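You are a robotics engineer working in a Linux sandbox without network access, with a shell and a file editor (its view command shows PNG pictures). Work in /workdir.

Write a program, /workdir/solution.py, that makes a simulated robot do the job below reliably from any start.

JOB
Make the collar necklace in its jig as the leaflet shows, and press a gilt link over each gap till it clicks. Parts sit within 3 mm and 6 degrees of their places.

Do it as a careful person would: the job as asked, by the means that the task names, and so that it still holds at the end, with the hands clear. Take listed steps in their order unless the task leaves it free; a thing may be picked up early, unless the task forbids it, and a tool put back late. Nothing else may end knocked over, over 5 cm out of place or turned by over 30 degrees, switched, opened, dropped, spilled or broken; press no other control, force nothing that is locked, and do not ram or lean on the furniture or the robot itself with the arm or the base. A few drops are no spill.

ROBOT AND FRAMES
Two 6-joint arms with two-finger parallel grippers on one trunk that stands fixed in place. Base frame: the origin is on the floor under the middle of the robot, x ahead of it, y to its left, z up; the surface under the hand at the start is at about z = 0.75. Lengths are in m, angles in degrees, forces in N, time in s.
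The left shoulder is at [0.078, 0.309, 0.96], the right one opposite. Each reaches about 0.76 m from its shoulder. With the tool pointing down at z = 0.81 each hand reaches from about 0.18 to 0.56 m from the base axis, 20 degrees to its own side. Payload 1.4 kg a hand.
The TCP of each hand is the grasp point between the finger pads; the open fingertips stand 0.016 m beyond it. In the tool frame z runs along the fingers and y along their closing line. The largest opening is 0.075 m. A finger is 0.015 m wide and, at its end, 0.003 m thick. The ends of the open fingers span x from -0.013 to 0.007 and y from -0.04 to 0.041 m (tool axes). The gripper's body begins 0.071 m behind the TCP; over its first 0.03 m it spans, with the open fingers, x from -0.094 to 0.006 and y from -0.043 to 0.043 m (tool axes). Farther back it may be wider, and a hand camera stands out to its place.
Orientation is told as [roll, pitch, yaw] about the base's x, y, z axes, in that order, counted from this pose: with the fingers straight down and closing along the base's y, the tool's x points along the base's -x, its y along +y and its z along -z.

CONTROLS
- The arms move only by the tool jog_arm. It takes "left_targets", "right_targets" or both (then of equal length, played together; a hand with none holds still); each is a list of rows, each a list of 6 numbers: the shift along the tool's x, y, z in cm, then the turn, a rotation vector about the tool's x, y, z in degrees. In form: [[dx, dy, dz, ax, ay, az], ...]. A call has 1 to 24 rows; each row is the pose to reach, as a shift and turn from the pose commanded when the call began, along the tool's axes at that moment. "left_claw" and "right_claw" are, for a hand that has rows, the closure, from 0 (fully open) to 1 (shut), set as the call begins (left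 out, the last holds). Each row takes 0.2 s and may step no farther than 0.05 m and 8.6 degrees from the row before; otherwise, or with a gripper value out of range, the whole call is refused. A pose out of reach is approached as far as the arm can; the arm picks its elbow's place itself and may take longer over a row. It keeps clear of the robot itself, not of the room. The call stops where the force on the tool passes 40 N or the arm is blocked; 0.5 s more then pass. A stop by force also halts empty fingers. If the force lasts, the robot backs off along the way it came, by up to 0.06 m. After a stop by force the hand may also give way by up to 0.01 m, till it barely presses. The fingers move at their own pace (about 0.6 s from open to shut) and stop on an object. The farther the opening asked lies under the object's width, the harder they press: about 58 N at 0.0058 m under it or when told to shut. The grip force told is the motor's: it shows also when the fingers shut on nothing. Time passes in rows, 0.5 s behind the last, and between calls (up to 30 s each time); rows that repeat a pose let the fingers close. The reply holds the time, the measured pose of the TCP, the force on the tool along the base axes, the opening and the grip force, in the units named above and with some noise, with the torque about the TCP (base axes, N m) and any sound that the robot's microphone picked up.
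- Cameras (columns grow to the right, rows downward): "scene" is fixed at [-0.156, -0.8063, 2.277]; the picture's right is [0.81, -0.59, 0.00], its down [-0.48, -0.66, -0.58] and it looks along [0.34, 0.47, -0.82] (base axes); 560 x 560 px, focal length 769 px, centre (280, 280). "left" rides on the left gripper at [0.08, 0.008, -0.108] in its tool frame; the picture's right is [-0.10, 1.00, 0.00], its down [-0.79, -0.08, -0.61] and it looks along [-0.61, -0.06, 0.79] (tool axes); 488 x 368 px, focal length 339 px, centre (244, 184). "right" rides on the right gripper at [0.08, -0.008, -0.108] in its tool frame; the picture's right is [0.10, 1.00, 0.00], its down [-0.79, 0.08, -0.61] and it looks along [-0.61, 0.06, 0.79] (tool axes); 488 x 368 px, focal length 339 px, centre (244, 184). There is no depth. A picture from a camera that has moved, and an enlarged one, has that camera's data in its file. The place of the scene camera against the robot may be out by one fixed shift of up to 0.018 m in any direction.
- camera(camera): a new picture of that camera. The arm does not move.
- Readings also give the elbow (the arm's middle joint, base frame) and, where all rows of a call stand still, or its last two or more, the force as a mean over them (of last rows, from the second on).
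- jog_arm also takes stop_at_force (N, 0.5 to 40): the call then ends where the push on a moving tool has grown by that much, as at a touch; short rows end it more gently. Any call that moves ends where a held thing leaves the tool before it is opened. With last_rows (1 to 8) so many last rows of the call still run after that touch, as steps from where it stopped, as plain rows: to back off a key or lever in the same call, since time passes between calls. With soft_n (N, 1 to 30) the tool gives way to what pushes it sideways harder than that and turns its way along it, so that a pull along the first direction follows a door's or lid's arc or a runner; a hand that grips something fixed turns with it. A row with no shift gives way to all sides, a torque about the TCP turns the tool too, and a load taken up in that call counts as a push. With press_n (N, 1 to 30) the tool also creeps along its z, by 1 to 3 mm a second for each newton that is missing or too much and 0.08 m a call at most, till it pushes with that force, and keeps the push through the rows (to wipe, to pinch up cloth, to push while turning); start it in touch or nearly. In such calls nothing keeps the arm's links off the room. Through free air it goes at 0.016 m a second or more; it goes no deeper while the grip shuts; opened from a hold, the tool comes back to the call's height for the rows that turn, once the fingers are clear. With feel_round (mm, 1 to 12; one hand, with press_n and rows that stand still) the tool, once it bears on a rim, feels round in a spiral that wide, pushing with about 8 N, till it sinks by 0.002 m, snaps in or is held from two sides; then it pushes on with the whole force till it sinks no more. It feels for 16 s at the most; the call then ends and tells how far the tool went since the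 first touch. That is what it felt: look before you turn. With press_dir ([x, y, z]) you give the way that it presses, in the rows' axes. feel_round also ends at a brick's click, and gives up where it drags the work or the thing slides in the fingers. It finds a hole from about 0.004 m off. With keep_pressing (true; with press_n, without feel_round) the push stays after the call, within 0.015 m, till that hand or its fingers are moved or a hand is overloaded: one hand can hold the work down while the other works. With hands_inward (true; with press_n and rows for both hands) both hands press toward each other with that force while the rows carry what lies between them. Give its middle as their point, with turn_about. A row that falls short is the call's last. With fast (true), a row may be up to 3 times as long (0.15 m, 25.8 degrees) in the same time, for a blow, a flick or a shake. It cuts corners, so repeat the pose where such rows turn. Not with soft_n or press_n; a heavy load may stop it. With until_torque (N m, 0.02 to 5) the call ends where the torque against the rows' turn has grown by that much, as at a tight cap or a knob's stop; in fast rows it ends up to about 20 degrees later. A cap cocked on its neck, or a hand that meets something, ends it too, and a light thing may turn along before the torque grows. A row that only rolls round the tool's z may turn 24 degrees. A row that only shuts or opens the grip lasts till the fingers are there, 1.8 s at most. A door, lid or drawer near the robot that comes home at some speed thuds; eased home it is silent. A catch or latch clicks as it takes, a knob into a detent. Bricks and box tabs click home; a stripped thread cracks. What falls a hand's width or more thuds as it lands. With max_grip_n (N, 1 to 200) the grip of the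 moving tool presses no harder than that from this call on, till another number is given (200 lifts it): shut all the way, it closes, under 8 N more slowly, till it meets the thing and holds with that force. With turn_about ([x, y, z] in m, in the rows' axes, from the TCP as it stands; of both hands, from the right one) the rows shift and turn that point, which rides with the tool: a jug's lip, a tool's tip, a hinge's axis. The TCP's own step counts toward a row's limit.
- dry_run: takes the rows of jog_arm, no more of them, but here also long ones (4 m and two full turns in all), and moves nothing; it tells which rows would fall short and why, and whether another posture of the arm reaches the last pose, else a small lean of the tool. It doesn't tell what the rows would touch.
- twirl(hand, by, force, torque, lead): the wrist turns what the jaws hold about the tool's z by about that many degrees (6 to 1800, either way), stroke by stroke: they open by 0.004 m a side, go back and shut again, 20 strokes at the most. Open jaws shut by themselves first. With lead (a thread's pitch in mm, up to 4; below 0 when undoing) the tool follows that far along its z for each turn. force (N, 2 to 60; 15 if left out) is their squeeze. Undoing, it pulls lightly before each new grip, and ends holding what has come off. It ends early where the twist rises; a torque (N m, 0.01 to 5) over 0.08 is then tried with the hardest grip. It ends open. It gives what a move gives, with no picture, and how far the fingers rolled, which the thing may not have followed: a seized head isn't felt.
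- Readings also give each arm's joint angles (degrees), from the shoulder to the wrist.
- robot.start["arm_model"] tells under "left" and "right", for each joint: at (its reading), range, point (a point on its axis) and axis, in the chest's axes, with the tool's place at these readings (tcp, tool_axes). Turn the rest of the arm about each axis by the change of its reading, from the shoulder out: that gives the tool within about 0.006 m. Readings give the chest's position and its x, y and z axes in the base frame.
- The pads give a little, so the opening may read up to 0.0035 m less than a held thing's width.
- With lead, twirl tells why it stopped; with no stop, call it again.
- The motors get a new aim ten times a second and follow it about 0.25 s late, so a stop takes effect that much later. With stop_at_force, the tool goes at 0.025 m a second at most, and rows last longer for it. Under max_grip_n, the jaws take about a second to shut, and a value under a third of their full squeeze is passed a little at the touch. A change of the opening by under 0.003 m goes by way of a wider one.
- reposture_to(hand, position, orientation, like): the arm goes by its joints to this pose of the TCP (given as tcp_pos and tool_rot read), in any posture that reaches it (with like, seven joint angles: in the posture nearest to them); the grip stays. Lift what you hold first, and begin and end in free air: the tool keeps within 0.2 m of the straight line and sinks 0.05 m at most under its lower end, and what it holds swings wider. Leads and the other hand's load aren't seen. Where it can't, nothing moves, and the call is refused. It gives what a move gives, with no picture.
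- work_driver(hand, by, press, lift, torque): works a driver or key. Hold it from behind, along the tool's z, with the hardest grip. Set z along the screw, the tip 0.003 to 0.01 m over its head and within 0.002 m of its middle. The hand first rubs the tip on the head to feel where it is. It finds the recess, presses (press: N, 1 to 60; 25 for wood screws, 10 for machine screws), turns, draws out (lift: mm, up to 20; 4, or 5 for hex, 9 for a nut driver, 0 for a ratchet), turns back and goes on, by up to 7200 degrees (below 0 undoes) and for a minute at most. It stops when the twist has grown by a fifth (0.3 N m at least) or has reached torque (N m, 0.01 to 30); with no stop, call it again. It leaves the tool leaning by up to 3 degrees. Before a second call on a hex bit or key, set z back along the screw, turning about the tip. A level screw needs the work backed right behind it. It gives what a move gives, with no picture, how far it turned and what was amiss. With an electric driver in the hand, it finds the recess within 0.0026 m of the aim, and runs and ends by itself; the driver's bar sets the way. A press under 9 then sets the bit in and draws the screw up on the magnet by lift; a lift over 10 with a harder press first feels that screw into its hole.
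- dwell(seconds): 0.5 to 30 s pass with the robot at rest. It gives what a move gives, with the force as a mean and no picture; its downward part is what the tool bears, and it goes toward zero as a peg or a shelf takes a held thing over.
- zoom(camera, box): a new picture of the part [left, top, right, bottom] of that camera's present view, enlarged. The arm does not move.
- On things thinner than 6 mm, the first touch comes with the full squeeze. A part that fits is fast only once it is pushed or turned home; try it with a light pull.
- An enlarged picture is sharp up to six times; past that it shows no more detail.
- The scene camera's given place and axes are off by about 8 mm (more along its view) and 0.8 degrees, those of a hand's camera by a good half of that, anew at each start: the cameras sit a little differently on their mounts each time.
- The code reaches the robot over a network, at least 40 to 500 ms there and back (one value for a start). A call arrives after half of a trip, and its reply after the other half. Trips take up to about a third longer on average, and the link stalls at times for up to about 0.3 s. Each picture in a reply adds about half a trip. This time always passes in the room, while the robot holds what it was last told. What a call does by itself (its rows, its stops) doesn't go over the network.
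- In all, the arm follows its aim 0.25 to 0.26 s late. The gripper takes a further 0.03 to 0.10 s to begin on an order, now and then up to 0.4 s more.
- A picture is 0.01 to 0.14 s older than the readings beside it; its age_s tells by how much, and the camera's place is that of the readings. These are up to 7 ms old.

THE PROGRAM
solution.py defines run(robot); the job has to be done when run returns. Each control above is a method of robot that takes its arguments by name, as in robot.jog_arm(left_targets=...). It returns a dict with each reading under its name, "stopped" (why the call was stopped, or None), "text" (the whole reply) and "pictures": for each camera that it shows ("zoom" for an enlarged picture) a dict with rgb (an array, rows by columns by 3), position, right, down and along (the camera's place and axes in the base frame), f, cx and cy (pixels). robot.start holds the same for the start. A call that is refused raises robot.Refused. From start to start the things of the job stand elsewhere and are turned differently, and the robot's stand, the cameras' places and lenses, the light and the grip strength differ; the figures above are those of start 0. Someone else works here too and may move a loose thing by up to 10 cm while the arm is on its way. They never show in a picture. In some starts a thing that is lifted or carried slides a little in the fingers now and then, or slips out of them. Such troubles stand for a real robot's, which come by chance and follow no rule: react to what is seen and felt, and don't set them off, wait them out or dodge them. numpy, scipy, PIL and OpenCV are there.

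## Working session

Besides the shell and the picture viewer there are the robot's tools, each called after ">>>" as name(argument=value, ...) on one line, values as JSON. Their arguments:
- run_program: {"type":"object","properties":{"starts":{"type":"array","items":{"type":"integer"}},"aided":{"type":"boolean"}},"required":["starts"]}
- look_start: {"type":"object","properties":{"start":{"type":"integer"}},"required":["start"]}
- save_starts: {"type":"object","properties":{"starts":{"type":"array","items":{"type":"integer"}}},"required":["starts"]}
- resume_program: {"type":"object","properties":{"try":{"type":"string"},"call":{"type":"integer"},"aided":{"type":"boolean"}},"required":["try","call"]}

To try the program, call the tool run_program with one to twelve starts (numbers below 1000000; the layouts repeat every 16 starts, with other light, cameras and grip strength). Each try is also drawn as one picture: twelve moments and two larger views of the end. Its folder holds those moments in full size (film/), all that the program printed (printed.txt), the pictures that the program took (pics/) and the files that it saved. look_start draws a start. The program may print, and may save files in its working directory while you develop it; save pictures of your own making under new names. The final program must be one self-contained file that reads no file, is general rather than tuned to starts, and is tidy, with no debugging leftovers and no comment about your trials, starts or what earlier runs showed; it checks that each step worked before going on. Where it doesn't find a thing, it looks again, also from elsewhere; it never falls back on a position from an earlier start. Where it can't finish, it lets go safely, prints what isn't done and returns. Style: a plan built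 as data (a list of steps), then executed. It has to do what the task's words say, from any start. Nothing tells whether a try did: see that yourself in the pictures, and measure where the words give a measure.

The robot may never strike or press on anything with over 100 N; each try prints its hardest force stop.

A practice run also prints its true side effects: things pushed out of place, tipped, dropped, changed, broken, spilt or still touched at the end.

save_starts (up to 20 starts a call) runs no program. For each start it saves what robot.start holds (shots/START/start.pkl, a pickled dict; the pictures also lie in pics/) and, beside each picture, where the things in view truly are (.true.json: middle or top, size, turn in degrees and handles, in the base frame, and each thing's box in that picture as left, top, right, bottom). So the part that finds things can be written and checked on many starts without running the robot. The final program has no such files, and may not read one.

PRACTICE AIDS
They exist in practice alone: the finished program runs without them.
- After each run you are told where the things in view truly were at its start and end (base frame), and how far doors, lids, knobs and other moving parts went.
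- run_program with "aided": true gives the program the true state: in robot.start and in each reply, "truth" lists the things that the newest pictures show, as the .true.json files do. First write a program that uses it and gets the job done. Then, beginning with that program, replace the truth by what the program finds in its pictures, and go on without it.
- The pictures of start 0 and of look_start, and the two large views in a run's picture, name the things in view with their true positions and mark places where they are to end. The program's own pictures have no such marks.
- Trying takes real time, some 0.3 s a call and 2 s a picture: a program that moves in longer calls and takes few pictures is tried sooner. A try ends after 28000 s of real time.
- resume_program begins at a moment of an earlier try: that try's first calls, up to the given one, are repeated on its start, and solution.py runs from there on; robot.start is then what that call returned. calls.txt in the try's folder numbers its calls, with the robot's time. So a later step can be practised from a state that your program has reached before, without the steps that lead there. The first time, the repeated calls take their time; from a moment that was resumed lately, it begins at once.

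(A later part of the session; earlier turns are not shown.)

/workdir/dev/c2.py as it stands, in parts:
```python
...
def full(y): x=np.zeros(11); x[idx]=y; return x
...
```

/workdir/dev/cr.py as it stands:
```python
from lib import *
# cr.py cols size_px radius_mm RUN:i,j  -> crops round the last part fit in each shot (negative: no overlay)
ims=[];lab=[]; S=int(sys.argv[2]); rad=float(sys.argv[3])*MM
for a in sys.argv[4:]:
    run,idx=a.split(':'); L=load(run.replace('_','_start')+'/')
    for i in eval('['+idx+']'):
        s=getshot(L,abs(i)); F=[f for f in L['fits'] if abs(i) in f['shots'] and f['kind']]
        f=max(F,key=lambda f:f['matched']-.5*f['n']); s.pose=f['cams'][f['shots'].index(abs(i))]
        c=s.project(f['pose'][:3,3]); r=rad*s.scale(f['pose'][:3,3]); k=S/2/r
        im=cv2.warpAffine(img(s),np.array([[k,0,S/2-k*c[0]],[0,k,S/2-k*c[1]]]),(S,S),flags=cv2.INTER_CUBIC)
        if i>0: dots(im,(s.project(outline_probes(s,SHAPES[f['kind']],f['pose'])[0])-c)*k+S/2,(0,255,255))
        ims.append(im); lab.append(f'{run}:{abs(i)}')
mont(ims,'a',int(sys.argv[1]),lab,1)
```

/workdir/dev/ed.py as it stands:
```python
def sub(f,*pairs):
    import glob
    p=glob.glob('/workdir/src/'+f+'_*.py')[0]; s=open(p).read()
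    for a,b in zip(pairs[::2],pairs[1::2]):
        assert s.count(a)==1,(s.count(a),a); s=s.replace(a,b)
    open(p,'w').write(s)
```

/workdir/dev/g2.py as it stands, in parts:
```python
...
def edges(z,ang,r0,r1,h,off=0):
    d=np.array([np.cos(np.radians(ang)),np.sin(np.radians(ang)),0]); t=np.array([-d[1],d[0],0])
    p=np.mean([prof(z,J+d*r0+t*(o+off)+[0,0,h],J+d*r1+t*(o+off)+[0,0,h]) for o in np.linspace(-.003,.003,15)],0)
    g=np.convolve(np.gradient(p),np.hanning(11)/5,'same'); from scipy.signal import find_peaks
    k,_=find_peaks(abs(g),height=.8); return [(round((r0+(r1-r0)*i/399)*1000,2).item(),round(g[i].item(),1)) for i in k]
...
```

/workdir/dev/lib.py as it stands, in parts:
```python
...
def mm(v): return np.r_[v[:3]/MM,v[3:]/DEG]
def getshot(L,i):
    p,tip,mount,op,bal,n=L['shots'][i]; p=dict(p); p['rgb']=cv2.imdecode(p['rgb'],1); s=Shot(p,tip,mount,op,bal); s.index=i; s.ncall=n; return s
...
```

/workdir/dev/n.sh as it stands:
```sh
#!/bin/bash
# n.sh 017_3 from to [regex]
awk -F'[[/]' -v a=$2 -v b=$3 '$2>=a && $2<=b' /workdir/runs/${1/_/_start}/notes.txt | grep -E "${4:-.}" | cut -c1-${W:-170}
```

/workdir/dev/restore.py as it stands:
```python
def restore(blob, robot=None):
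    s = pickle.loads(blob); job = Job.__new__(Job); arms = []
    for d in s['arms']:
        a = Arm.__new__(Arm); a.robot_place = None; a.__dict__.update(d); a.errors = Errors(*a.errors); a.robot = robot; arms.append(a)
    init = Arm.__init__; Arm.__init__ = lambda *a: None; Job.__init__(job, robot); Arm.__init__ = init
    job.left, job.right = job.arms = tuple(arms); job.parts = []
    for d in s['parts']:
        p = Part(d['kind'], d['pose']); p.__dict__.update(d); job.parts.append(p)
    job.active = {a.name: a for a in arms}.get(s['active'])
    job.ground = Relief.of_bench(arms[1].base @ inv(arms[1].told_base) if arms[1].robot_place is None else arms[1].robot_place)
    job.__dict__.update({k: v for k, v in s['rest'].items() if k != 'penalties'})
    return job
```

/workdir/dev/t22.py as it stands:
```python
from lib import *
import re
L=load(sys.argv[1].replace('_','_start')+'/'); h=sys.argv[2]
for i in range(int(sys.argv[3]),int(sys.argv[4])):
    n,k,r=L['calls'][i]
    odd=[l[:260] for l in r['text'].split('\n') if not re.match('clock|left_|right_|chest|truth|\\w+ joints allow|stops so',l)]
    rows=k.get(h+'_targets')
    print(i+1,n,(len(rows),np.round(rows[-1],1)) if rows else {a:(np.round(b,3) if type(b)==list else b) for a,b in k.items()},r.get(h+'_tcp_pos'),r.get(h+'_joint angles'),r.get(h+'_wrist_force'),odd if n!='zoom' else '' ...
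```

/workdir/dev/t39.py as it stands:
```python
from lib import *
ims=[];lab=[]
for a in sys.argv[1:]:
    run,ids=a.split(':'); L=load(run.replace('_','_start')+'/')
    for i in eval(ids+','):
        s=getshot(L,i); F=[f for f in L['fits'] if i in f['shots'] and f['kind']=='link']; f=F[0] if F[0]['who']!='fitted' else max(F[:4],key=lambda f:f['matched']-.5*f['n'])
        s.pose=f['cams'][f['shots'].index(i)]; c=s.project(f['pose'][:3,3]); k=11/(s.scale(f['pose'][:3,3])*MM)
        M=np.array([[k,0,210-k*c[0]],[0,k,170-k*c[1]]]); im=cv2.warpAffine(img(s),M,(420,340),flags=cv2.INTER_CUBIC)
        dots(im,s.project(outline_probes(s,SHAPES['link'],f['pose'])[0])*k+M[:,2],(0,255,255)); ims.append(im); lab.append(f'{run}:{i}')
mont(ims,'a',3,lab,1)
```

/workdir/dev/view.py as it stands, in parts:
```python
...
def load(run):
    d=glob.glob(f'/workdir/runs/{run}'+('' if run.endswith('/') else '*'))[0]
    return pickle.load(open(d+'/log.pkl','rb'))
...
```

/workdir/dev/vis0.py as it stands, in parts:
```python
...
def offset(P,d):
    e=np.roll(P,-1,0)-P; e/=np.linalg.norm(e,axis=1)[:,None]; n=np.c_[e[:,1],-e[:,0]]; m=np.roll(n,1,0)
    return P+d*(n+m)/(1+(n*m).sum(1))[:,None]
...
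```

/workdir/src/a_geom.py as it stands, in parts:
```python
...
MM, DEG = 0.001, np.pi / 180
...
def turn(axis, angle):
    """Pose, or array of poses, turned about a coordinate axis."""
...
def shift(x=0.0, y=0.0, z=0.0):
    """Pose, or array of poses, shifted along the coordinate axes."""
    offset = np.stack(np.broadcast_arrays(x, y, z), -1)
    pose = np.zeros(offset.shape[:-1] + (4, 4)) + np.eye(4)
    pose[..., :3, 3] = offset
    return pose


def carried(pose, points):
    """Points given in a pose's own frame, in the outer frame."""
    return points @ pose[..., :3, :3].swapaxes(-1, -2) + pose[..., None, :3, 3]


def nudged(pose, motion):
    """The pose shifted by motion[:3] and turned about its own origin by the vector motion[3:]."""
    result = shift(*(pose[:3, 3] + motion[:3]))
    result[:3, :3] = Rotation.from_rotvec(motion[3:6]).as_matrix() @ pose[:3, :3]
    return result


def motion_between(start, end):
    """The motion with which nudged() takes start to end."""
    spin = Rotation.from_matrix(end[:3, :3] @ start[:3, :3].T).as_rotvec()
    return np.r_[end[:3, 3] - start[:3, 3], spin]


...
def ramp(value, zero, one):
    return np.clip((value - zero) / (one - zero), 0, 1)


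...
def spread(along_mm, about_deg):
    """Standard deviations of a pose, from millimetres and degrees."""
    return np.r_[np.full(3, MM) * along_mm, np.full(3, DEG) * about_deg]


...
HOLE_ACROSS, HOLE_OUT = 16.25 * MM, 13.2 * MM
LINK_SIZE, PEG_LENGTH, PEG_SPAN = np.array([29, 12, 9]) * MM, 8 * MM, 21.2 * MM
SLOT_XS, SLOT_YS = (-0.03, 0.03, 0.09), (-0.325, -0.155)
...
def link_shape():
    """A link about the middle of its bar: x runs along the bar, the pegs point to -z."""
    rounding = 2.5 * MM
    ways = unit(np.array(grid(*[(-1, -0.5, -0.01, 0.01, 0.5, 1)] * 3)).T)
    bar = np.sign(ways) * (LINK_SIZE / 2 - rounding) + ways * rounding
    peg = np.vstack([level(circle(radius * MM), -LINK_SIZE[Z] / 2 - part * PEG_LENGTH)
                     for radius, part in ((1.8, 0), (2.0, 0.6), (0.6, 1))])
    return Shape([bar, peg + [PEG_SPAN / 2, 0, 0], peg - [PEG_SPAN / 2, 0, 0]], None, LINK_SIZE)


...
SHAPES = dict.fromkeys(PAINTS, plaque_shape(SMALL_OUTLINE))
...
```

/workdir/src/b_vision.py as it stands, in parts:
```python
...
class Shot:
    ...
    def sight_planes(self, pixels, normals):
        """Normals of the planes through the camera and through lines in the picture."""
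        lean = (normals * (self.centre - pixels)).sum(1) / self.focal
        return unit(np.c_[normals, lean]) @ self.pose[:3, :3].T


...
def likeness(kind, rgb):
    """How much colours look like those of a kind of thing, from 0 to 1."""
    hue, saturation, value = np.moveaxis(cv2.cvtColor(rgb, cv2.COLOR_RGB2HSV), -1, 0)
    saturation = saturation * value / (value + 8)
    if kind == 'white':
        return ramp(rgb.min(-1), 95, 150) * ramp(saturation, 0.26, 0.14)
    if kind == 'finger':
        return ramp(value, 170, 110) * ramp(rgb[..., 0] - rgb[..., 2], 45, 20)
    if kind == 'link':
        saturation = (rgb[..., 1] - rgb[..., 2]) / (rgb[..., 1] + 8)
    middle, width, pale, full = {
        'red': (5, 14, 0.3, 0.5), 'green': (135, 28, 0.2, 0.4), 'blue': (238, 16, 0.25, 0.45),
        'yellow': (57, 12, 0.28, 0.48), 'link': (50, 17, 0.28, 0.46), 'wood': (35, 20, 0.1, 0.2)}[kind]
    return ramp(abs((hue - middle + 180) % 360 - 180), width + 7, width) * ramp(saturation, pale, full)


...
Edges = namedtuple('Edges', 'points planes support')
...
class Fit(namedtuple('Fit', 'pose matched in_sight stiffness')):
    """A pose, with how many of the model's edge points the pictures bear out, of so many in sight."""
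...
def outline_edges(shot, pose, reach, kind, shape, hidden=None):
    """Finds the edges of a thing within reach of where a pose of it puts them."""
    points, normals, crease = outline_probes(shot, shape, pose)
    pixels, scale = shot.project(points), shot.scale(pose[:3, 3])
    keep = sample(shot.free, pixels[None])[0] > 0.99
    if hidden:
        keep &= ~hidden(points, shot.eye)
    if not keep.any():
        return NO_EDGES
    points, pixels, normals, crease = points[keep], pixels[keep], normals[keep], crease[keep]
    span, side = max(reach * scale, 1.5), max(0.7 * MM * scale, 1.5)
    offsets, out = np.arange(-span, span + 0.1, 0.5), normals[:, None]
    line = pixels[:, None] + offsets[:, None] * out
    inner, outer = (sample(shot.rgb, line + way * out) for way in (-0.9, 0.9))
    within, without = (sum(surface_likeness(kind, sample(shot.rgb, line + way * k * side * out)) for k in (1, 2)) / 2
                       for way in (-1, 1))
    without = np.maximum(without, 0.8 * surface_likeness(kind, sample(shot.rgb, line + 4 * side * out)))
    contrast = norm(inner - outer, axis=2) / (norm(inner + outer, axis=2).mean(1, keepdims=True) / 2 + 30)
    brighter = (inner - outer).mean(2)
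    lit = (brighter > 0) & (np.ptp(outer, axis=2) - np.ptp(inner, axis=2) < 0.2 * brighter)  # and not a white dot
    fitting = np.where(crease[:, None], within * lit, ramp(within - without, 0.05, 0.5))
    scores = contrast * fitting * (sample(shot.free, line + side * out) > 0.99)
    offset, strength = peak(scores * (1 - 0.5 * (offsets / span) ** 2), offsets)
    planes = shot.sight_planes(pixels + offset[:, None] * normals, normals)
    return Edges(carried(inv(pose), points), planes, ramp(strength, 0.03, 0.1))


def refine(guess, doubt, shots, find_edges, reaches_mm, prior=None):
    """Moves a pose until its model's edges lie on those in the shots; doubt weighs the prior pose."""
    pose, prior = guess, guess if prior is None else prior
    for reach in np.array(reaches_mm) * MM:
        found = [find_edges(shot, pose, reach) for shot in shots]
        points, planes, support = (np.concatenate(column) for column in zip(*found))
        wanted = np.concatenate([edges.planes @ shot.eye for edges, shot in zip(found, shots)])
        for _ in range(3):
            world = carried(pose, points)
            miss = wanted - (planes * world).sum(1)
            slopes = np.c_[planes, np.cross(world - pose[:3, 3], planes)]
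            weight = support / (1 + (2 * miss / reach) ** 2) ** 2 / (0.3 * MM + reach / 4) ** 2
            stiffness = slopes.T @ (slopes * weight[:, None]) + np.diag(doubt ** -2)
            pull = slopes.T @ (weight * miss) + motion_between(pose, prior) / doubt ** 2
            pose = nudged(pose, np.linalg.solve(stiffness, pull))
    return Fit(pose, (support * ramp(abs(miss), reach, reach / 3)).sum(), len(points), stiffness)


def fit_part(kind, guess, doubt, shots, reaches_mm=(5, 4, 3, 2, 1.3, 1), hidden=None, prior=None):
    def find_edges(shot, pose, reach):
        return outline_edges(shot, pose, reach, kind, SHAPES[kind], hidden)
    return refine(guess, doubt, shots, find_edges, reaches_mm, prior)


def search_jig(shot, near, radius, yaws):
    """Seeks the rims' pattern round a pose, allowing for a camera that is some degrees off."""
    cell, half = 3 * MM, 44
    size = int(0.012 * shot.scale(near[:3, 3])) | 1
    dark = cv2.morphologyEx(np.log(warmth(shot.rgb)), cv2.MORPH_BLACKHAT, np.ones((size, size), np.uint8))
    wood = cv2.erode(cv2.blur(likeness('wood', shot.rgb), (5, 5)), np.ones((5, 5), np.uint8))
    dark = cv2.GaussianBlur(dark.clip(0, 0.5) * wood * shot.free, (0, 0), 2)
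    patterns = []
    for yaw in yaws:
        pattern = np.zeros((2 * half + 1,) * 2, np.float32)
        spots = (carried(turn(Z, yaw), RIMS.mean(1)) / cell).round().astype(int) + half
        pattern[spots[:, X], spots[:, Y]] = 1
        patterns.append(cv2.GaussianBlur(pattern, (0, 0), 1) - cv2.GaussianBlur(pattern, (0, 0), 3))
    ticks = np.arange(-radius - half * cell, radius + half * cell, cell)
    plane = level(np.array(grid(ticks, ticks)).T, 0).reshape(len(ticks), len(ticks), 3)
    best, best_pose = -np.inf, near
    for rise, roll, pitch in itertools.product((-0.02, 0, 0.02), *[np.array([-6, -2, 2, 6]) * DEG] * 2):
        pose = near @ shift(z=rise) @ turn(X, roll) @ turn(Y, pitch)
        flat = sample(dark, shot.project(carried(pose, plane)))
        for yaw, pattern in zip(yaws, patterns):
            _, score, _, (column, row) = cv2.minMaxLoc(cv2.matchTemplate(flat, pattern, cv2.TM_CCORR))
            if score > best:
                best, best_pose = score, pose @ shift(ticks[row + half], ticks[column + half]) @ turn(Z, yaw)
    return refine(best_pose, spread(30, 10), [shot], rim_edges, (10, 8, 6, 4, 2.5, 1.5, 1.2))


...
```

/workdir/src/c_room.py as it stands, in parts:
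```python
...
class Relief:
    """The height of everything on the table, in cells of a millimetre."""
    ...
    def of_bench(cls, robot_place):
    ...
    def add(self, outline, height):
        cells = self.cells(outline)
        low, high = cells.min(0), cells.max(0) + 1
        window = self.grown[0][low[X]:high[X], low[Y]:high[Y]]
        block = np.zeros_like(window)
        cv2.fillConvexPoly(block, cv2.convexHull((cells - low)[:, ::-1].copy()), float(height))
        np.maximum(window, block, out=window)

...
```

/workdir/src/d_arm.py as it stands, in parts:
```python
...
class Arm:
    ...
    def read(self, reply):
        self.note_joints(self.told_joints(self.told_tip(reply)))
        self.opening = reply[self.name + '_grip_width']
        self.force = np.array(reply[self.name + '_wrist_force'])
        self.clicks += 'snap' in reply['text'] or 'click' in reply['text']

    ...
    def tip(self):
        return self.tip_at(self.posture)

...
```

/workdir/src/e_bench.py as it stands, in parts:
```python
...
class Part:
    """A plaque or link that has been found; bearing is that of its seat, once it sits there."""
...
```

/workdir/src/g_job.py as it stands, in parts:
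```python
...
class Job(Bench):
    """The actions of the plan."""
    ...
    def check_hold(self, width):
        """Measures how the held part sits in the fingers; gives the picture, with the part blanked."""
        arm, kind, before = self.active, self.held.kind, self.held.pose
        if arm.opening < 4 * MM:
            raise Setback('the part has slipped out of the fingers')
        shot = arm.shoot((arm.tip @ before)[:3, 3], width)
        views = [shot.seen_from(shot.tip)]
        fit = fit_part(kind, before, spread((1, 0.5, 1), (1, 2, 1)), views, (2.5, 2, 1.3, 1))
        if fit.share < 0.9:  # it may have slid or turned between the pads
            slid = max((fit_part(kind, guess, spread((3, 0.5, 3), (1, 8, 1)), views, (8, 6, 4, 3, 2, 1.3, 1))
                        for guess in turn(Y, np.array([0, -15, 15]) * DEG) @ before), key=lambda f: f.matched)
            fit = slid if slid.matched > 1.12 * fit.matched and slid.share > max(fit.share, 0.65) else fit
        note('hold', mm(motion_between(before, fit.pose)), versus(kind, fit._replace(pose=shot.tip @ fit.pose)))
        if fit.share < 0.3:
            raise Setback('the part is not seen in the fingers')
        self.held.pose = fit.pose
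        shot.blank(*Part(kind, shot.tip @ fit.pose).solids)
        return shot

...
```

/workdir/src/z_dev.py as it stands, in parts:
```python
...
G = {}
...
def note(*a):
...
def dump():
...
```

View /workdir/pics/a.png

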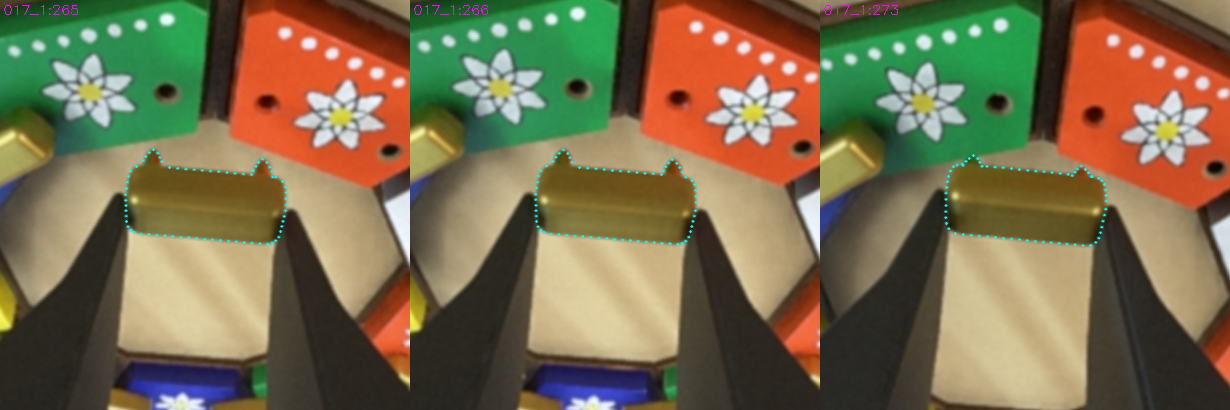

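```bash
cd /workdir/dev; cat > t40.py <<'E'
from lib import *
import re
C=Counter()
for d in sorted(glob.glob('/workdir/runs/01[3-9]*/log.pkl')+glob.glob('/workdir/runs/0[2-9]*/log.pkl')):
    L=pickle.load(open(d,'rb'))
    for i,(n,k,r) in enumerate(L['calls']):
        for m in re.findall('heard.*',r['text']):
            C[n,m]+=1
            if m!='heard: snap': print(d.split('/')[3],i+1,n,m)
print(C); print([r['text'] for n,k,r in L['calls'] if n=='zoom'][0][:300])
E
python3 t40.py
cat > t41.py <<'E'
# benchmark of check_hold on links: unperturbed and perturbed priors
from lib import *
import os
if not os.path.exists('H.pkl'):
    D=[]
    for d in sorted(glob.glob('/workdir/runs/017*/log.pkl')):
        L=pickle.load(open(d,'rb')); seen=set(); good=None
        for f in L['fits']:
            i=f['shots'][0]
            if f['who']=='pick': good=None
            if f['who']=='check_hold' and i not in seen:
                seen.add(i); good=f['pose'] if good is None else good
                if f['kind']=='link' or i%3==0: D.append((d.split('/')[3][:3]+'_'+d.split('start')[1].split('/')[0],i,f['kind'],good,L['shots'][i]))
    pickle.dump(D,open('H.pkl','wb'))
D=pickle.load(open('H.pkl','rb')); rng=np.random.default_rng(0); R=[]
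class A: opening=.03
for run,i,kind,good,sh in D:
    row=[]
    for k in range(3):
        s=getshot({'shots':[sh]},0); a=A(); a.tip=s.tip; a.shoot=lambda *x:s; j=Job.__new__(Job); j.active=a
        m=np.zeros(6) if k==0 else np.r_[0,0,0,0,rng.choice([-18,18])*DEG,0] if k==1 else np.r_[-s.tip[Z,:3]*[1,0,1]*4*MM,0,0,0]
        j.held=Part(kind,nudged(good,m))
        try: j.check_hold(.1); e=mm(motion_between(good,j.held.pose)); row+=[norm(e[:3]),e[4]]
        except Setback: row+=[99,99]
    R.append(row+[kind=='link'])
    if row[0]>1.2 or abs(row[1])>4: print(run,i,kind,np.round(row,1))
R=np.array(R)
for l in (1,0): print((R[:,-1]==l).sum(),R[R[:,-1]==l,1].mean().round(1),np.percentile(abs(R[R[:,-1]==l,:-1]),(50,90),axis=0).round(1))
E
python3 t41.py
```

```text
016_start7 688 jog_arm heard: pop
017_start0 512 jog_arm heard: pop
017_start3 378 jog_arm heard: thud, thud
Counter({('jog_arm', 'heard: snap'): 35, ('jog_arm', 'heard: pop'): 2, ('jog_arm', 'heard: thud, thud'): 1})
1.83 times; it has an f, cx and cy of its own
017_0 117 blue [  1.5   1.1   1.2 -18.9   2.4   0.4]
017_0 169 link [ 2.6 18.1  1.4 17.5  3.1 17.7]
017_0 170 link [ 3.9 18.7  4.5 17.1  4.3 18.3]
017_0 189 link [ 2.2 14.   0.8 16.2  2.2 14.1]
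017_0 204 link [0.6 8.8 1.  7.2 1.  8.6]
017_0 205 link [0.8 7.5 0.8 6.8 1.3 7. ]
017_1 229 link [ 1.9 11.7  1.1 15.1  1.2 -7.6]
017_1 288 link [0.8 8.6 0.9 8.5 0.9 8.7]
017_4 222 yellow [ 3.8 -5.2  3.8 -5.2  3.3 -4.8]
75 0.9 [[ 0.2  0.8  0.8  4.   2.   1.4]
 [ 0.7  2.4  2.2 17.8  3.6 13.7]]
43 -0.1 [[0.2 0.1 0.4 0.2 1.2 0.5]
 [0.7 0.5 1.2 4.3 2.  1. ]]
```

```bash
cd /workdir/dev; W=150 ./n.sh 016_7 670 700; python3 t22.py 016_7 right 683 691 | cut -c1-220; python3 t22.py 017_0 right 509 515 | cut -c1-220; sed -i "s/f=F\[0\] if F\[0\]\['who'\]!='fitted'/f=F[0] if F[0]['who']!='fitted'/" t39.py; python3 t39.py 017_0:169,170,204 017_1:229,288,287
```

```text
[674/190] jig [-0.1 2.2 0.2 -0.1 -0.1 0.3] 293 354
[674/190] jig [-0.6 2.2 -0.5 0. 0.1 0.1] 318 368
[674/190] SEAT [-0.2 -0.1 1. -0.2 2.4 0.5] share 0.85/118 at [ 13. 74.8 786.3] tilt 2 err [ 0.8 -1.2 -0.7] yaw 0.5 truetilt 0
[674/190] STEP join link 40 cpu 62
[674/190] MOVE link 40 from [ -67. -358. 771.] up 1.00 cost 0.6 right g511 w29+14 p-30>-30 final
[676/191] hover [ 2. 0.2 -0.3 -0. -0. -0.4] share 0.93/74 at [ -65. -358.3 770.5] tilt 0 err [ 8. -107.3 0.5] yaw -6.4 truetilt 180
[678/191] at grasp [-0.5 -0.4 0.3 -0.1 0. -0.3]
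[679/191] gripped 27.9 [-1.4 0.6 -1.8 0.2 0.2 -0. ]
[681/192] hold [ 0.2 0.1 -0.5 0.2 -2. -0.4] share 0.95/51 at [ -65.9 -358.4 802.9] tilt 2 err [ 7.1 -107.5 32.9] yaw -6.2 truetilt 180
[684/193] hold [ 0.1 -0.3 -0.1 -0.4 -1.2 0.7] share 0.92/51 at [ 58.3 47.4 798.9] tilt 1 err [ 46.4 -28.6 11.9] yaw -40.8 truetilt 0
[684/193] jig [-0.3 2.8 -0.9 0.1 -0.2 -0.2] 257 309
[685/193] over [ 0.4 -0.4 -0.4 0. 0.2 -0.1]
[686/193] down [ 1.1 -0.7 3.2 0.1 -0.3 0. ]
[687/193] REPLY None ['heard: snap'] [2.5 0.6 7.5]
[687/193] pressed [ 1.1 0.9 -2.9 0.3 -0.3 -0.1] [2.5 0.6 7.5]
[688/193] REPLY None ['heard: pop'] [-2. -0.9 1.2]
[694/195] jig [ 0.5 1.7 0.4 0.2 -0. -0.1] 316 437
[694/195] jig [ 0.2 1.9 -0.2 -0.1 -0. -0.1] 272 340
[694/195] SEAT [ 0.2 -0.4 2. 1.1 -1.5 0.2] share 0.86/114 at [ 58.1 48.4 787.3] tilt 2 err [ 46.2 -27.6 0.3] yaw -39.8 truetilt 0
[694/195] STEP join link 0 cpu 63
[694/195] MOVE link 0 from [ 102. -158. 773.] up 0.98 cost 4.5 right g786 w12+14 p-39>-50 final
[696/196] hover [-0.6 1.1 -0.9 0. 0. 0.3] share 0.72/67 at [ 100.9 -156.7 772.5] tilt 12 err [ 0.5 -0.4 0.6] yaw -1.1 truetilt 13
[699/196] at grasp [ 0.1 -0.4 0.2 -0.2 -0.1 0.2]
[700/196] gripped 11.0 [-0.7 -0.7 -0. 0.1 -0.1 0.2]
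684 zoom {'camera': 'right', 'box': array([ 17,   4, 467, 344])} None None None 
685 jog_arm (2, array([ 0.2,  0.2,  0.6,  0.8,  1.2, -0.5])) [0.5656, 0.0057, 0.811] [30.8, 67.0, 0.0, 41.3, 43.3, 85.8, -10.6] [-10.6, -7.5, -0.1] []
686 jog_arm (5, array([-0.1, -0. ,  0.3,  0.1, -0.7,  0.1])) [0.5668, 0.0044, 0.8046] [30.6, 66.8, 0.0, 43.3, 41.2, 85.8, -10.7] [11.6, 7.5, -0.7] []
687 jog_arm (6, array([ 1.4, -0.1,  2.2, -0.1,  0.3,  0.2])) [0.5674, 0.006, 0.8017] [30.7, 66.8, 0.0, 44.0, 40.0, 85.8, -10.7] [2.5, 0.6, 7.5] ['heard: snap']
688 jog_arm (2, array([-1.2, -0.1, -1.7,  0.1, -0.7,  0. ])) [0.5672, 0.0061, 0.8033] [30.7, 66.7, 0.0, 44.0, 40.1, 85.8, -10.7] [-2.0, -0.9, 1.2] ['heard: pop']
689 jog_arm (3, array([ 0., -0.,  0.,  0., -0.,  0.])) [0.5671, 0.0063, 0.8034] [30.7, 66.7, 0.0, 44.0, 40.1, 85.8, -10.7] [-0.7, -0.6, -0.2] []
690 jog_arm (6, array([-1.8, -0.2, -3.3,  0. , -0.3, -0. ])) [0.5684, 0.004, 0.8357] [30.5, 66.0, 0.0, 37.9, 47.0, 85.8, -10.8] [-7.0, -3.6, -1.3] []
691 jog_arm (16, array([ -0.4,   2.3,  -4.1, -10.2,  16.1, -97.9])) [0.5407, 0.0119, 0.8749] [38.9, 62.7, 0.0, 36.3, 67.2, 95.5, -101.2] [1.9, 2.2, -1.1] []
510 jog_arm (6, array([ 0.6, -0. ,  1.9,  0.2,  0.2, -0.1])) [0.4249, 0.0618, 0.7978] [42.3, 65.3, 0.0, 44.9, 66.8, 68.2, -76.7] [5.8, 3.7, 7.0] []
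511 jog_arm (9, array([ 0.5, -0.1,  1.4, -0. , -0. , -0.3])) [0.4244, 0.062, 0.7966] [42.3, 65.0, 0.0, 45.7, 66.1, 68.2, -76.4] [2.1, 1.5, 13.8] ['heard: snap']
512 jog_arm (2, array([-1.3,  0.1, -3.2,  0.9, -0.2,  0.2])) [0.4239, 0.0612, 0.7983] [42.3, 64.6, 0.0, 46.1, 66.2, 68.1, -76.4] [-5.1, -4.1, -0.2] ['heard: pop']
513 jog_arm (3, array([ 0., -0., -0.,  0., -0., -0.])) [0.424, 0.0617, 0.7988] [42.3, 64.6, 0.0, 45.9, 66.2, 68.1, -76.3] [-0.9, -1.4, 0.0] []
514 jog_arm (6, array([-1.3,  0.1, -3.5,  0.3, -0.2,  0. ])) [0.4241, 0.06, 0.8286] [42.2, 63.7, 0.0, 40.9, 72.3, 68.0, -76.4] [0.6, -0.3, -0.6] []
515 jog_arm (24, array([ 27.2,  48.2, -27.1,  39. ,  -1.5, 167.4])) [0.1877, -0.4836, 0.9958] [-55.4, -4.6, 0.0, 104.8, 75.7, 88.9, -3.2] [3.8, -4.2, 2.2] []
```

View /workdir/pics/a.png

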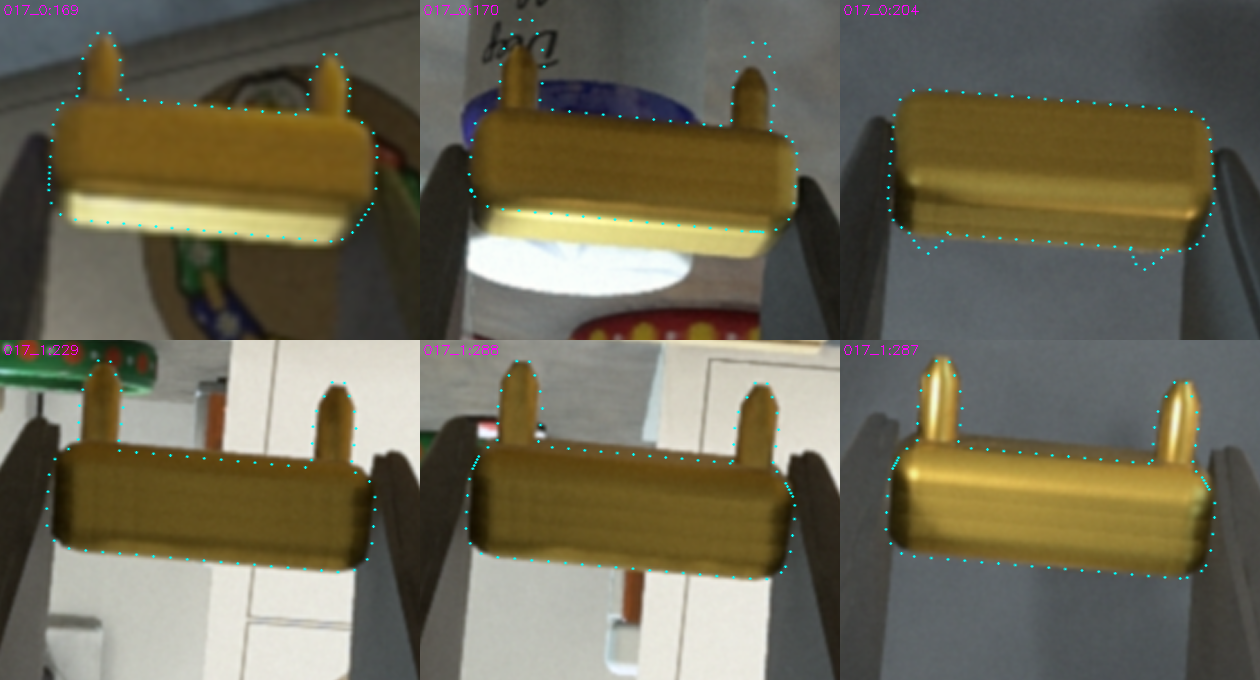

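```bash
cd /workdir/dev; cat > /tmp/e.py <<'E'
import sys; sys.path.insert(0,'/workdir/dev')
from ed import sub
s=open('/workdir/src/b_vision.py').read()
a=s.index('def refine('); b=s.index('def search_jig(')
sub('b',s[a:b],'''def refine(guess, doubt, shots, find_edges, reaches_mm):
    """Moves a pose until its model's edges lie on those in the shots; two shots may disagree a little."""
    pose, rift, sides = guess, np.zeros(3), np.arange(len(shots)) - (len(shots) - 1) / 2
    trust = np.r_[doubt, np.full(3, 0.4 * MM)] ** -2
    for reach in np.array(reaches_mm) * MM:
        found = [find_edges(shot, shift(*side * rift) @ pose, reach) for shot, side in zip(shots, sides)]
        points, planes, support = (np.concatenate(column) for column in zip(*found))
        wanted = np.concatenate([edges.planes @ shot.eye for edges, shot in zip(found, shots)])
        parting = planes * np.repeat(sides, [len(edges.points) for edges in found])[:, None]
        for _ in range(3):
            world = carried(pose, points)
            miss = wanted - (planes * world).sum(1) - parting @ rift
            slopes = np.c_[planes, np.cross(world - pose[:3, 3], planes), parting]
            weight = support / (1 + (2 * miss / reach) ** 2) ** 2 / (0.3 * MM + reach / 4) ** 2
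            stiffness = slopes.T @ (slopes * weight[:, None]) + np.diag(trust)
            pull = slopes.T @ (weight * miss) + np.r_[motion_between(pose, guess), -rift] * trust
            change = np.linalg.solve(stiffness, pull)
            pose, rift = nudged(pose, change), rift + change[6:]
    return Fit(pose, (support * ramp(abs(miss), reach, reach / 3)).sum(), len(points), stiffness[:6, :6])


def fit_part(kind, guess, doubt, shots, reaches_mm=(5, 4, 3, 2, 1.3, 1), hidden=None):
    def find_edges(shot, pose, reach):
        return outline_edges(shot, pose, reach, kind, SHAPES[kind], hidden)
    return refine(guess, doubt, shots, find_edges, reaches_mm)


''','''    if kind == 'link':
        redness = (rgb[..., 0] - rgb[..., 1]) / (np.ptp(rgb, axis=-1) + 1)
        return likeness(kind, rgb) * ramp(redness, 0.05, 0.22).clip(0.4)
''','''    if kind == 'link':
        redness = ramp((rgb[..., 0] - rgb[..., 1]) / (np.ptp(rgb, axis=-1) + 1), 0.05, 0.22)
        gleam = ramp(rgb[..., 1], 150, 190) * ramp(rgb @ [-2, 3, -1], 12, 30)
        return np.maximum(likeness(kind, rgb) * redness.clip(0.5), 0.5 * gleam)
''')
sub('z','def refine(guess, doubt, shots, find_edges, reaches_mm, prior=None):','def refine(guess, doubt, shots, find_edges, reaches_mm):','reaches_mm, prior)','reaches_mm)')
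E
python3 /tmp/e.py; cat > t42.py <<'E'
from lib import *
import os
if not os.path.exists('X.pkl'):
    D=[]
    for d in sorted(glob.glob('/workdir/runs/01[67]*/log.pkl')):
        L=pickle.load(open(d,'rb')); G={}
        for f in L['fits']:
            if f['who']=='fitted': G.setdefault(tuple(f['shots']),[]).append(f)
        for k,F in G.items():
            f=max(F[:len(F)//5],key=lambda f:f['matched']-.5*f['n'])
            D.append((d.split('/')[3],k,f,[L['shots'][i] for i in k],[r['truth'] for n,a,r in L['calls'][:L['shots'][k[1]][5]] if r.get('truth')][-1]))
    pickle.dump(D,open('X.pkl','wb'))
D=pickle.load(open('X.pkl','rb'))
if __name__=='__main__':
  ground=Relief.of_bench(shift(-.5)); P={}
  for run,k,f,S,_ in D:
    if f['matched']<.72*f['n'] or f['n']<100: continue
    shots=[getshot({'shots':S},i) for i in (0,1)]; kind=f['kind']; last={}
    def fe(shot,pose,reach):
        last[shot.index]=pose; return outline_edges(shot,pose,reach,kind,SHAPES[kind],ground.hides)
    fit=refine(f['pose'],spread(3,3),shots,fe,(2,1.3,1,1))
    for s in shots:
        pose=last[s.index]; e=fe(s,pose,MM); w=carried(pose,e.points); n=e.planes*np.sign((e.planes*(w-pose[:3,3])).sum(1))[:,None] if kind!='link' else e.planes
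        miss=(n*(s.eye-w)).sum(1)/MM; ok=e.support>.9
        P.setdefault(kind,[]).append(np.c_[e.points/MM,n@pose[:3,:3],miss][ok])
  for kind,A in P.items():
    A=np.vstack(A); p,n,m=A[:,:3],A[:,3:6],A[:,6]
    if kind=='link':
        bar=p[:,2]>-4.55; a=abs(n)
        C=dict(end=bar&(a[:,0]>.95),side=bar&(a[:,1]>.95),top=bar&(n[:,2]>.95),bot=bar&(n[:,2]<-.95),xy=bar&(a[:,0]>.55)&(a[:,1]>.55),yz=bar&(a[:,1]>.55)&(n[:,2]>.55),yzb=bar&(a[:,1]>.55)&(n[:,2]<-.55),xz=bar&(a[:,0]>.55)&(a[:,2]>.55),peg=~bar&(p[:,2]>-9),cone=(p[:,2]<-9.5)&(p[:,2]>-12),tip=(p[:,2]<-12.3)&(n[:,2]<-.7))
    else: C=dict(inner=n[:,1]<-.8,outer=n[:,1]>.8,side=abs(n[:,0])>.75,top=p[:,2]>5,bot=p[:,2]<-5)
    print(kind,{k:(int(c.sum()),float(np.median(m[c]).round(2))) for k,c in C.items() if c.any()})
E
python3 t42.py
```

```text
red {'inner': (952, -0.11), 'outer': (1608, -0.06), 'side': (2198, -0.04), 'top': (4388, -0.04), 'bot': (1963, -0.06)}
green {'inner': (1149, -0.11), 'outer': (1522, -0.09), 'side': (2077, -0.05), 'top': (4423, -0.05), 'bot': (1825, -0.1)}
blue {'inner': (733, -0.12), 'outer': (1052, -0.07), 'side': (1496, -0.06), 'top': (2913, -0.04), 'bot': (1334, -0.11)}
yellow {'inner': (839, -0.08), 'outer': (1337, -0.05), 'side': (2094, -0.04), 'top': (3839, -0.03), 'bot': (1602, -0.08)}
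white {'inner': (577, -0.02), 'outer': (252, -0.08), 'side': (1458, -0.02), 'top': (2157, -0.01), 'bot': (756, -0.09)}
link {'end': (1608, -0.15), 'side': (4370, -0.09), 'top': (314, -0.08), 'bot': (233, -0.05), 'xy': (781, -0.26), 'yz': (1262, 0.01), 'yzb': (1051, -0.0), 'xz': (982, -0.02), 'peg': (490, -0.24), 'cone': (799, -0.07), 'tip': (71, -0.3)}
```

```bash
cd /workdir/dev; cat > /tmp/e.py <<'E'
import sys; sys.path.insert(0,'/workdir/dev')
from ed import sub
sub('b','''ramp(rgb[..., 1], 150, 190) * ramp(rgb @ [-2, 3, -1], 12, 30)''','''ramp(rgb[..., 1], 150, 190) * ramp(rgb @ [-2, 3, -1], 12, 30) * ramp(rgb @ [1, -1, 0], -15, -3)''',
'''    planes = shot.sight_planes(pixels + offset[:, None] * normals, normals)
    return Edges(carried(inv(pose), points)''','''    offset += 0.08 * MM * scale  # a thing darkens toward its rim, which makes it look smaller
    planes = shot.sight_planes(pixels + offset[:, None] * normals, normals)
    return Edges(carried(inv(pose), points)''')
sub('a','np.array([29, 12, 9])','np.array([28.8, 12, 9])','rounding = 2.5 * MM','rounding = np.array([2.8, 2.7, 1.9]) * MM','((1.8, 0), (2.0, 0.6), (0.6, 1))','((1.6, 0), (1.9, 0.6), (0.7, 0.975))')
s=open('/workdir/src/g_job.py').read()
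a=s.index('        if fit.share < 0.9:'); b=s.index("        note('hold'")
sub('g',s[a:b],'''        for enough, turns, doubt in ((0.9, [0], 2), (0.75, [-15, 15], 6), (0.5, [-35, 35], 6)):
            if fit.share < enough:  # it may have slid, or turned between the pads
                slid = max((fit_part(kind, guess, spread((3, 0.5, 3), (1, doubt, 1)), views, (7, 5, 3, 2, 1.3, 1))
                            for guess in turn(Y, np.array(turns) * DEG) @ before), key=lambda f: f.matched)
                fit = slid if slid.matched > fit.matched and slid.share > fit.share + 0.025 * doubt else fit
''')
E
python3 /tmp/e.py; python3 t41.py; python3 t42.py | tail -2
```

```text
017_0 117 blue [  1.3   1.2   1.1 -18.6   2.1   0.4]
017_0 195 link [ 4.1 -2.7  1.  19.7  0.9 -2.7]
017_1 239 link [ 2.8 -0.6  3.1 -0.5  3.  -0.2]
017_4 222 yellow [ 3.  -4.9  3.2 -5.2  3.  -4.9]
75 -0.1 [[ 0.3  0.6  0.7 16.   1.3  0.7]
 [ 0.6  2.2  2.8 18.3  3.   2.2]]
43 -0.2 [[0.3 0.2 0.5 0.3 0.9 0.5]
 [0.7 0.5 1.9 4.5 1.7 1.1]]
white {'inner': (577, -0.0), 'outer': (252, -0.06), 'side': (1456, -0.0), 'top': (2147, 0.01), 'bot': (751, -0.08)}
link {'end': (1614, -0.07), 'side': (4352, -0.07), 'top': (333, -0.05), 'bot': (235, -0.05), 'xy': (1030, -0.12), 'yz': (1326, -0.01), 'yzb': (1112, -0.02), 'xz': (1074, -0.0), 'peg': (452, -0.13), 'cone': (837, 0.01), 'tip': (44, -0.15)}
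```

```bash
cd /workdir/dev; python3 - <<'E'
from ed import sub
sub('g','((0.9, [0], 2), (0.75, [-15, 15], 6), (0.5, [-35, 35], 6))','((0.85, [0], 2), (0.85, [-15, 15], 6), (0.5, [-35, 35], 6))','fit.share + 0.025 * doubt','fit.share + 0.13')
E
python3 t41.py; python3 cr.py 4 310 38 017_0:195,117 017_1:239 017_4:222
```

```text
017_0 117 blue [  1.3   1.2   1.1 -18.6   2.1   0.4]
017_0 189 link [ 2.6 13.1  0.9 16.8  2.2  1.7]
017_1 229 link [ 1.7 13.1  1.1 15.1  1.2  0.2]
017_4 222 yellow [ 3.  -4.9  3.2 -5.2  3.  -4.9]
75 0.3 [[ 0.3  0.6  0.8  3.4  1.5  0.7]
 [ 0.6  2.3  2.2 18.1  3.1  1.9]]
43 -0.2 [[0.3 0.2 0.5 0.3 1.  0.7]
 [0.7 0.5 1.9 4.5 1.9 1.1]]
```

View /workdir/pics/a.png

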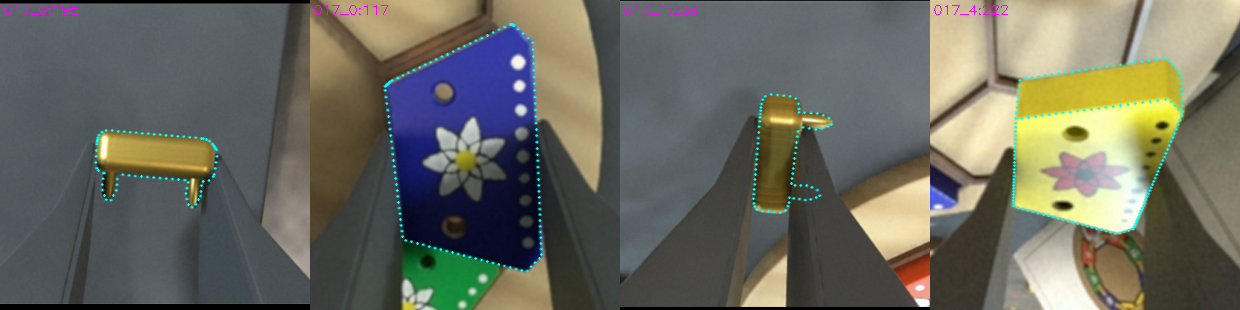

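```bash
cd /workdir/dev; grep -hE "/22[123]\] " ../runs/017_start4/notes.txt | cut -c1-150;  grep -hE "/11[678]\] " ../runs/017_start0/notes.txt | cut -c1-150| head -5; cat > t43.py <<'E'
# true motion of held parts in the hand between consecutive hold notes
import sys,re,glob,numpy as np
np.set_printoptions(precision=1,suppress=True)
for d in sorted(sum((glob.glob(f'/workdir/runs/{a}*/notes.txt') for a in sys.argv[1:]),[])):
    for l in open(d):
        if '] hold' in l:
            v=np.array(re.findall(r'\[(.*?)\]',l)[1].split(),float)
            if np.linalg.norm(v[:3])>2 or abs(v[4])>4.5: print(d.split('/')[3],l.strip()[:150])
E
python3 t43.py 016 017_start3 017_start4
```

```text
[666/221] hover [ 1. -0.6 -0.9 0.1 0. 0.4] share 0.97/148 at [ 18.8 190.6 762.6] tilt 0 err [ 0.8 0.6 -0.4] yaw 0.1 truetilt 0
[669/221] at grasp [-0.4 0.8 -0.3 0.2 0. 0.1]
[670/221] gripped 33.0 [ 0.1 0.7 -0.5 0.1 0. -0. ]
[672/222] hold [-1. -0.1 -0.7 0.1 -0.1 0.2] share 0.77/103 at [ 19.2 190.6 793.7] tilt 0 err [ 1.2 0.6 -0.3] yaw -0.2 truetilt 0
[676/223] hold [ 0.1 0.1 3.8 -0.2 -5.2 0.2] share 0.89/111 at [ 79.4 26.6 805. ] tilt 8 err [ 2.4 -0.4 -2. ] yaw -0.6 truetilt 8
[676/223] jig [ 1. 1.6 -0.9 -0.1 -0. 0.4] 204 250
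[681/223] over [ 0.4 -0.1 0.3 -0.1 0.2 -0.1]
[682/223] down [ 2.1 0.8 2. 0.1 -0.1 -0.1]
[683/223] push [-0.8 -2.3 -0.2 -0.4 0.4 0. ] [4.7 2.9 1.4]
[684/223] push [-2.2 -2.8 -0.5 -0.5 0.7 -0.1] [4.2 2.3 1.3]
[361/116] hover [-0.7 1.2 -2.1 0. -0. 0.5] share 1.00/124 at [-166.9 336.8 762.6] tilt 0 err [-1.9 0.8 -0.4] yaw 0.0 truetilt 0
[363/116] at grasp [ 0.5 -0. 0.5 0.1 0.1 -0.1]
[364/116] gripped 33.6 [-0.1 -0.1 -1.1 0.1 -0. 0.2]
[366/117] hold [-0.7 0.4 1.5 -0.2 -1. -0.4] share 0.97/80 at [-167.8 337.2 794.2] tilt 1 err [-1.8 1.2 -1.8] yaw 0.4 truetilt 0
[369/118] hold [ 0.4 -0.5 1.3 0.1 1.1 0.1] share 0.99/79 at [ 41.4 -70. 806.9] tilt 6 err [ 0.4 -1. -1.1] yaw 0.3 truetilt 6
016_start2 [310/104] hold [-0.6 -0.3 1.9 0.9 3.7 -0.8] share 0.91/117 at [-136.5 210. 795.3] tilt 6 err [-4.5 1. -2.7] yaw 0.0 truetilt 12
016_start2 [522/151] hold [ -0.4 -0.4 0.6 0.7 -14.4 0.9] share 0.93/42 at [-70.9 25.5 801.3] tilt 14 err [ 2. -0.8 -2.6] yaw -1.5 truetilt 0
016_start2 [691/188] hold [ -0.1 0.3 1.6 0.1 -12.7 0.1] share 0.92/55 at [ -0.7 183. 793.4] tilt 77 err [-0.2 0.1 -2.4] yaw 4.8 truetilt 90
016_start2 [711/193] hold [ 0.9 0.2 -1.2 -1.6 12.2 -1.2] share 0.95/52 at [ 112.9 -304.8 794.2] tilt 168 err [0.7 0.2 0.1] yaw 2.3 truetilt 180
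016_start2 [713/194] hold [-0.1 0.6 -1.1 2.2 20.1 1.1] share 0.89/52 at [-134. -210.9 799.3] tilt 92 err [ 0.9 -0.9 -0.6] yaw 10.7 truetilt 124
016_start2 [757/203] hold [-2. 0.1 0.8 -0.2 7.6 0.6] share 0.95/42 at [ 2.5 285.2 792.2] tilt 82 err [ 1. 0.2 -0.4] yaw 2.3 truetilt 90
016_start2 [868/229] hold [ 1.7 -0.2 -3.1 0.7 21.3 -0.1] share 0.92/50 at [-135.7 -210. 800.1] tilt 81 err [50.3 42. 41.5] yaw -87.2 truetilt 0
016_start2 [890/234] hold [ 0.5 -0.5 0.5 0.9 10.9 0.7] share 0.99/55 at [ 90.9 -304.5 810.5] tilt 27 err [143.1 -58.5 40.9] yaw 44.8 truetilt 180
016_start2 [932/244] hold [ 0.7 -0.3 0.3 0.9 11.3 0.8] share 1.00/55 at [ 91. -305.8 809. ] tilt 27 err [143.2 -59.8 39.4] yaw 44.5 truetilt 180
016_start2 [976/254] hold [ 0.6 -0.5 0.3 0.7 9.9 0.7] share 1.00/57 at [ 90.2 -305.1 809.4] tilt 26 err [142.4 -59.1 39.8] yaw 45.1 truetilt 180
016_start2 [996/258] hold [-0.4 -0.1 0.3 -0.7 7. -0.2] share 0.98/45 at [ 107.9 -306.1 799.3] tilt 114 err [158.2 -60. 34.9] yaw 19.2 truetilt 180
016_start2 [1044/269] hold [ -1.2 0.1 2.2 0.8 -17.1 0.1] share 0.98/49 at [ 13.3 -72.7 801.2] tilt 17 err [-45.9 -21.6 14.4] yaw -41.4 truetilt 0
016_start2 [1060/272] hold [ 0.9 -0.4 -1.6 0.3 14.6 -0.1] share 1.00/49 at [ 90.7 -303.1 808.3] tilt 14 err [143.7 -57.2 38.4] yaw 48.2 truetilt 180
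016_start2 [1081/277] hold [ -0.8 0.3 1.8 -4.7 -15.4 -2. ] share 0.99/54 at [ 12.3 -74.2 799.9] tilt 16 err [-47.1 -23.2 13.1] yaw -35.9 truetilt 0
016_start6 [399/125] hold [-0.6 -0.2 -1.9 0.6 -1. 0.2] share 0.66/108 at [ 0.3 -0.4 802.5] tilt 1 err [ 1.3 -0.4 -2.5] yaw -0.0 truetilt 0
016_start6 [519/153] hold [ -1.6 0.3 2.8 -6.1 -17.1 -2.5] share 0.96/48 at [-40.8 66.7 798.8] tilt 18 err [-2.7 3.5 -3.1] yaw 3.8 truetilt 1
016_start6 [528/154] hold [ 1. -0.5 -1.5 5.2 12.6 2.9] share 0.96/47 at [-38.4 65.2 801.1] tilt 13 err [ 0.3 0.6 -1.8] yaw 0.7 truetilt 19
016_start7 [631/182] hold [ -2.6 1. 3.8 -4.2 -25.7 -1.6] share 0.97/45 at [-41.2 66.8 795.2] tilt 26 err [-3.3 4.2 -2.4] yaw 1.6 truetilt 2
016_start7 [636/183] hold [ 2. -0.9 -2.5 6.2 18.6 5.2] share 0.93/48 at [-37.1 63.8 802.5] tilt 19 err [-0.1 -0.2 -1.3] yaw -2.1 truetilt 27
016_start7 [702/197] hold [ 0.1 0.1 1.4 -4.7 9.2 -0.6] share 0.96/48 at [ 99.3 -153.6 799.9] tilt 21 err [ 1.2 0.5 -1.8] yaw 2.0 truetilt 11
016_start7 [813/221] hold [-0.6 -0.2 1.9 0.4 11.9 0.7] share 0.98/54 at [ -26.4 -304.8 807.9] tilt 12 err [-0.3 -0.8 -1. ] yaw -1.9 truetilt 6
016_start7 [953/249] hold [ -1.6 0.1 2.4 4. -14.8 1.5] share 0.99/50 at [ 14.4 -73.3 799.7] tilt 15 err [-0.5 3.7 -3.2] yaw -3.6 truetilt 1
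017_start3 [619/211] hold [-1. 0.2 -3.1 0.3 -1.2 -0.4] share 0.97/106 at [ -6.3 -59.8 806.5] tilt 1 err [ 2.7 -0.8 -2.5] yaw 0.3 truetilt 1
017_start4 [650/217] hold [-2.1 0.5 -1.7 1.7 0. -2. ] share 0.82/111 at [ 40.7 -65.4 805.8] tilt 8 err [ 1.7 1.6 -2.2] yaw 1.7 truetilt 12
017_start4 [676/223] hold [ 0.1 0.1 3.8 -0.2 -5.2 0.2] share 0.89/111 at [ 79.4 26.6 805. ] tilt 8 err [ 2.4 -0.4 -2. ] yaw -0.6 truetilt 8
```

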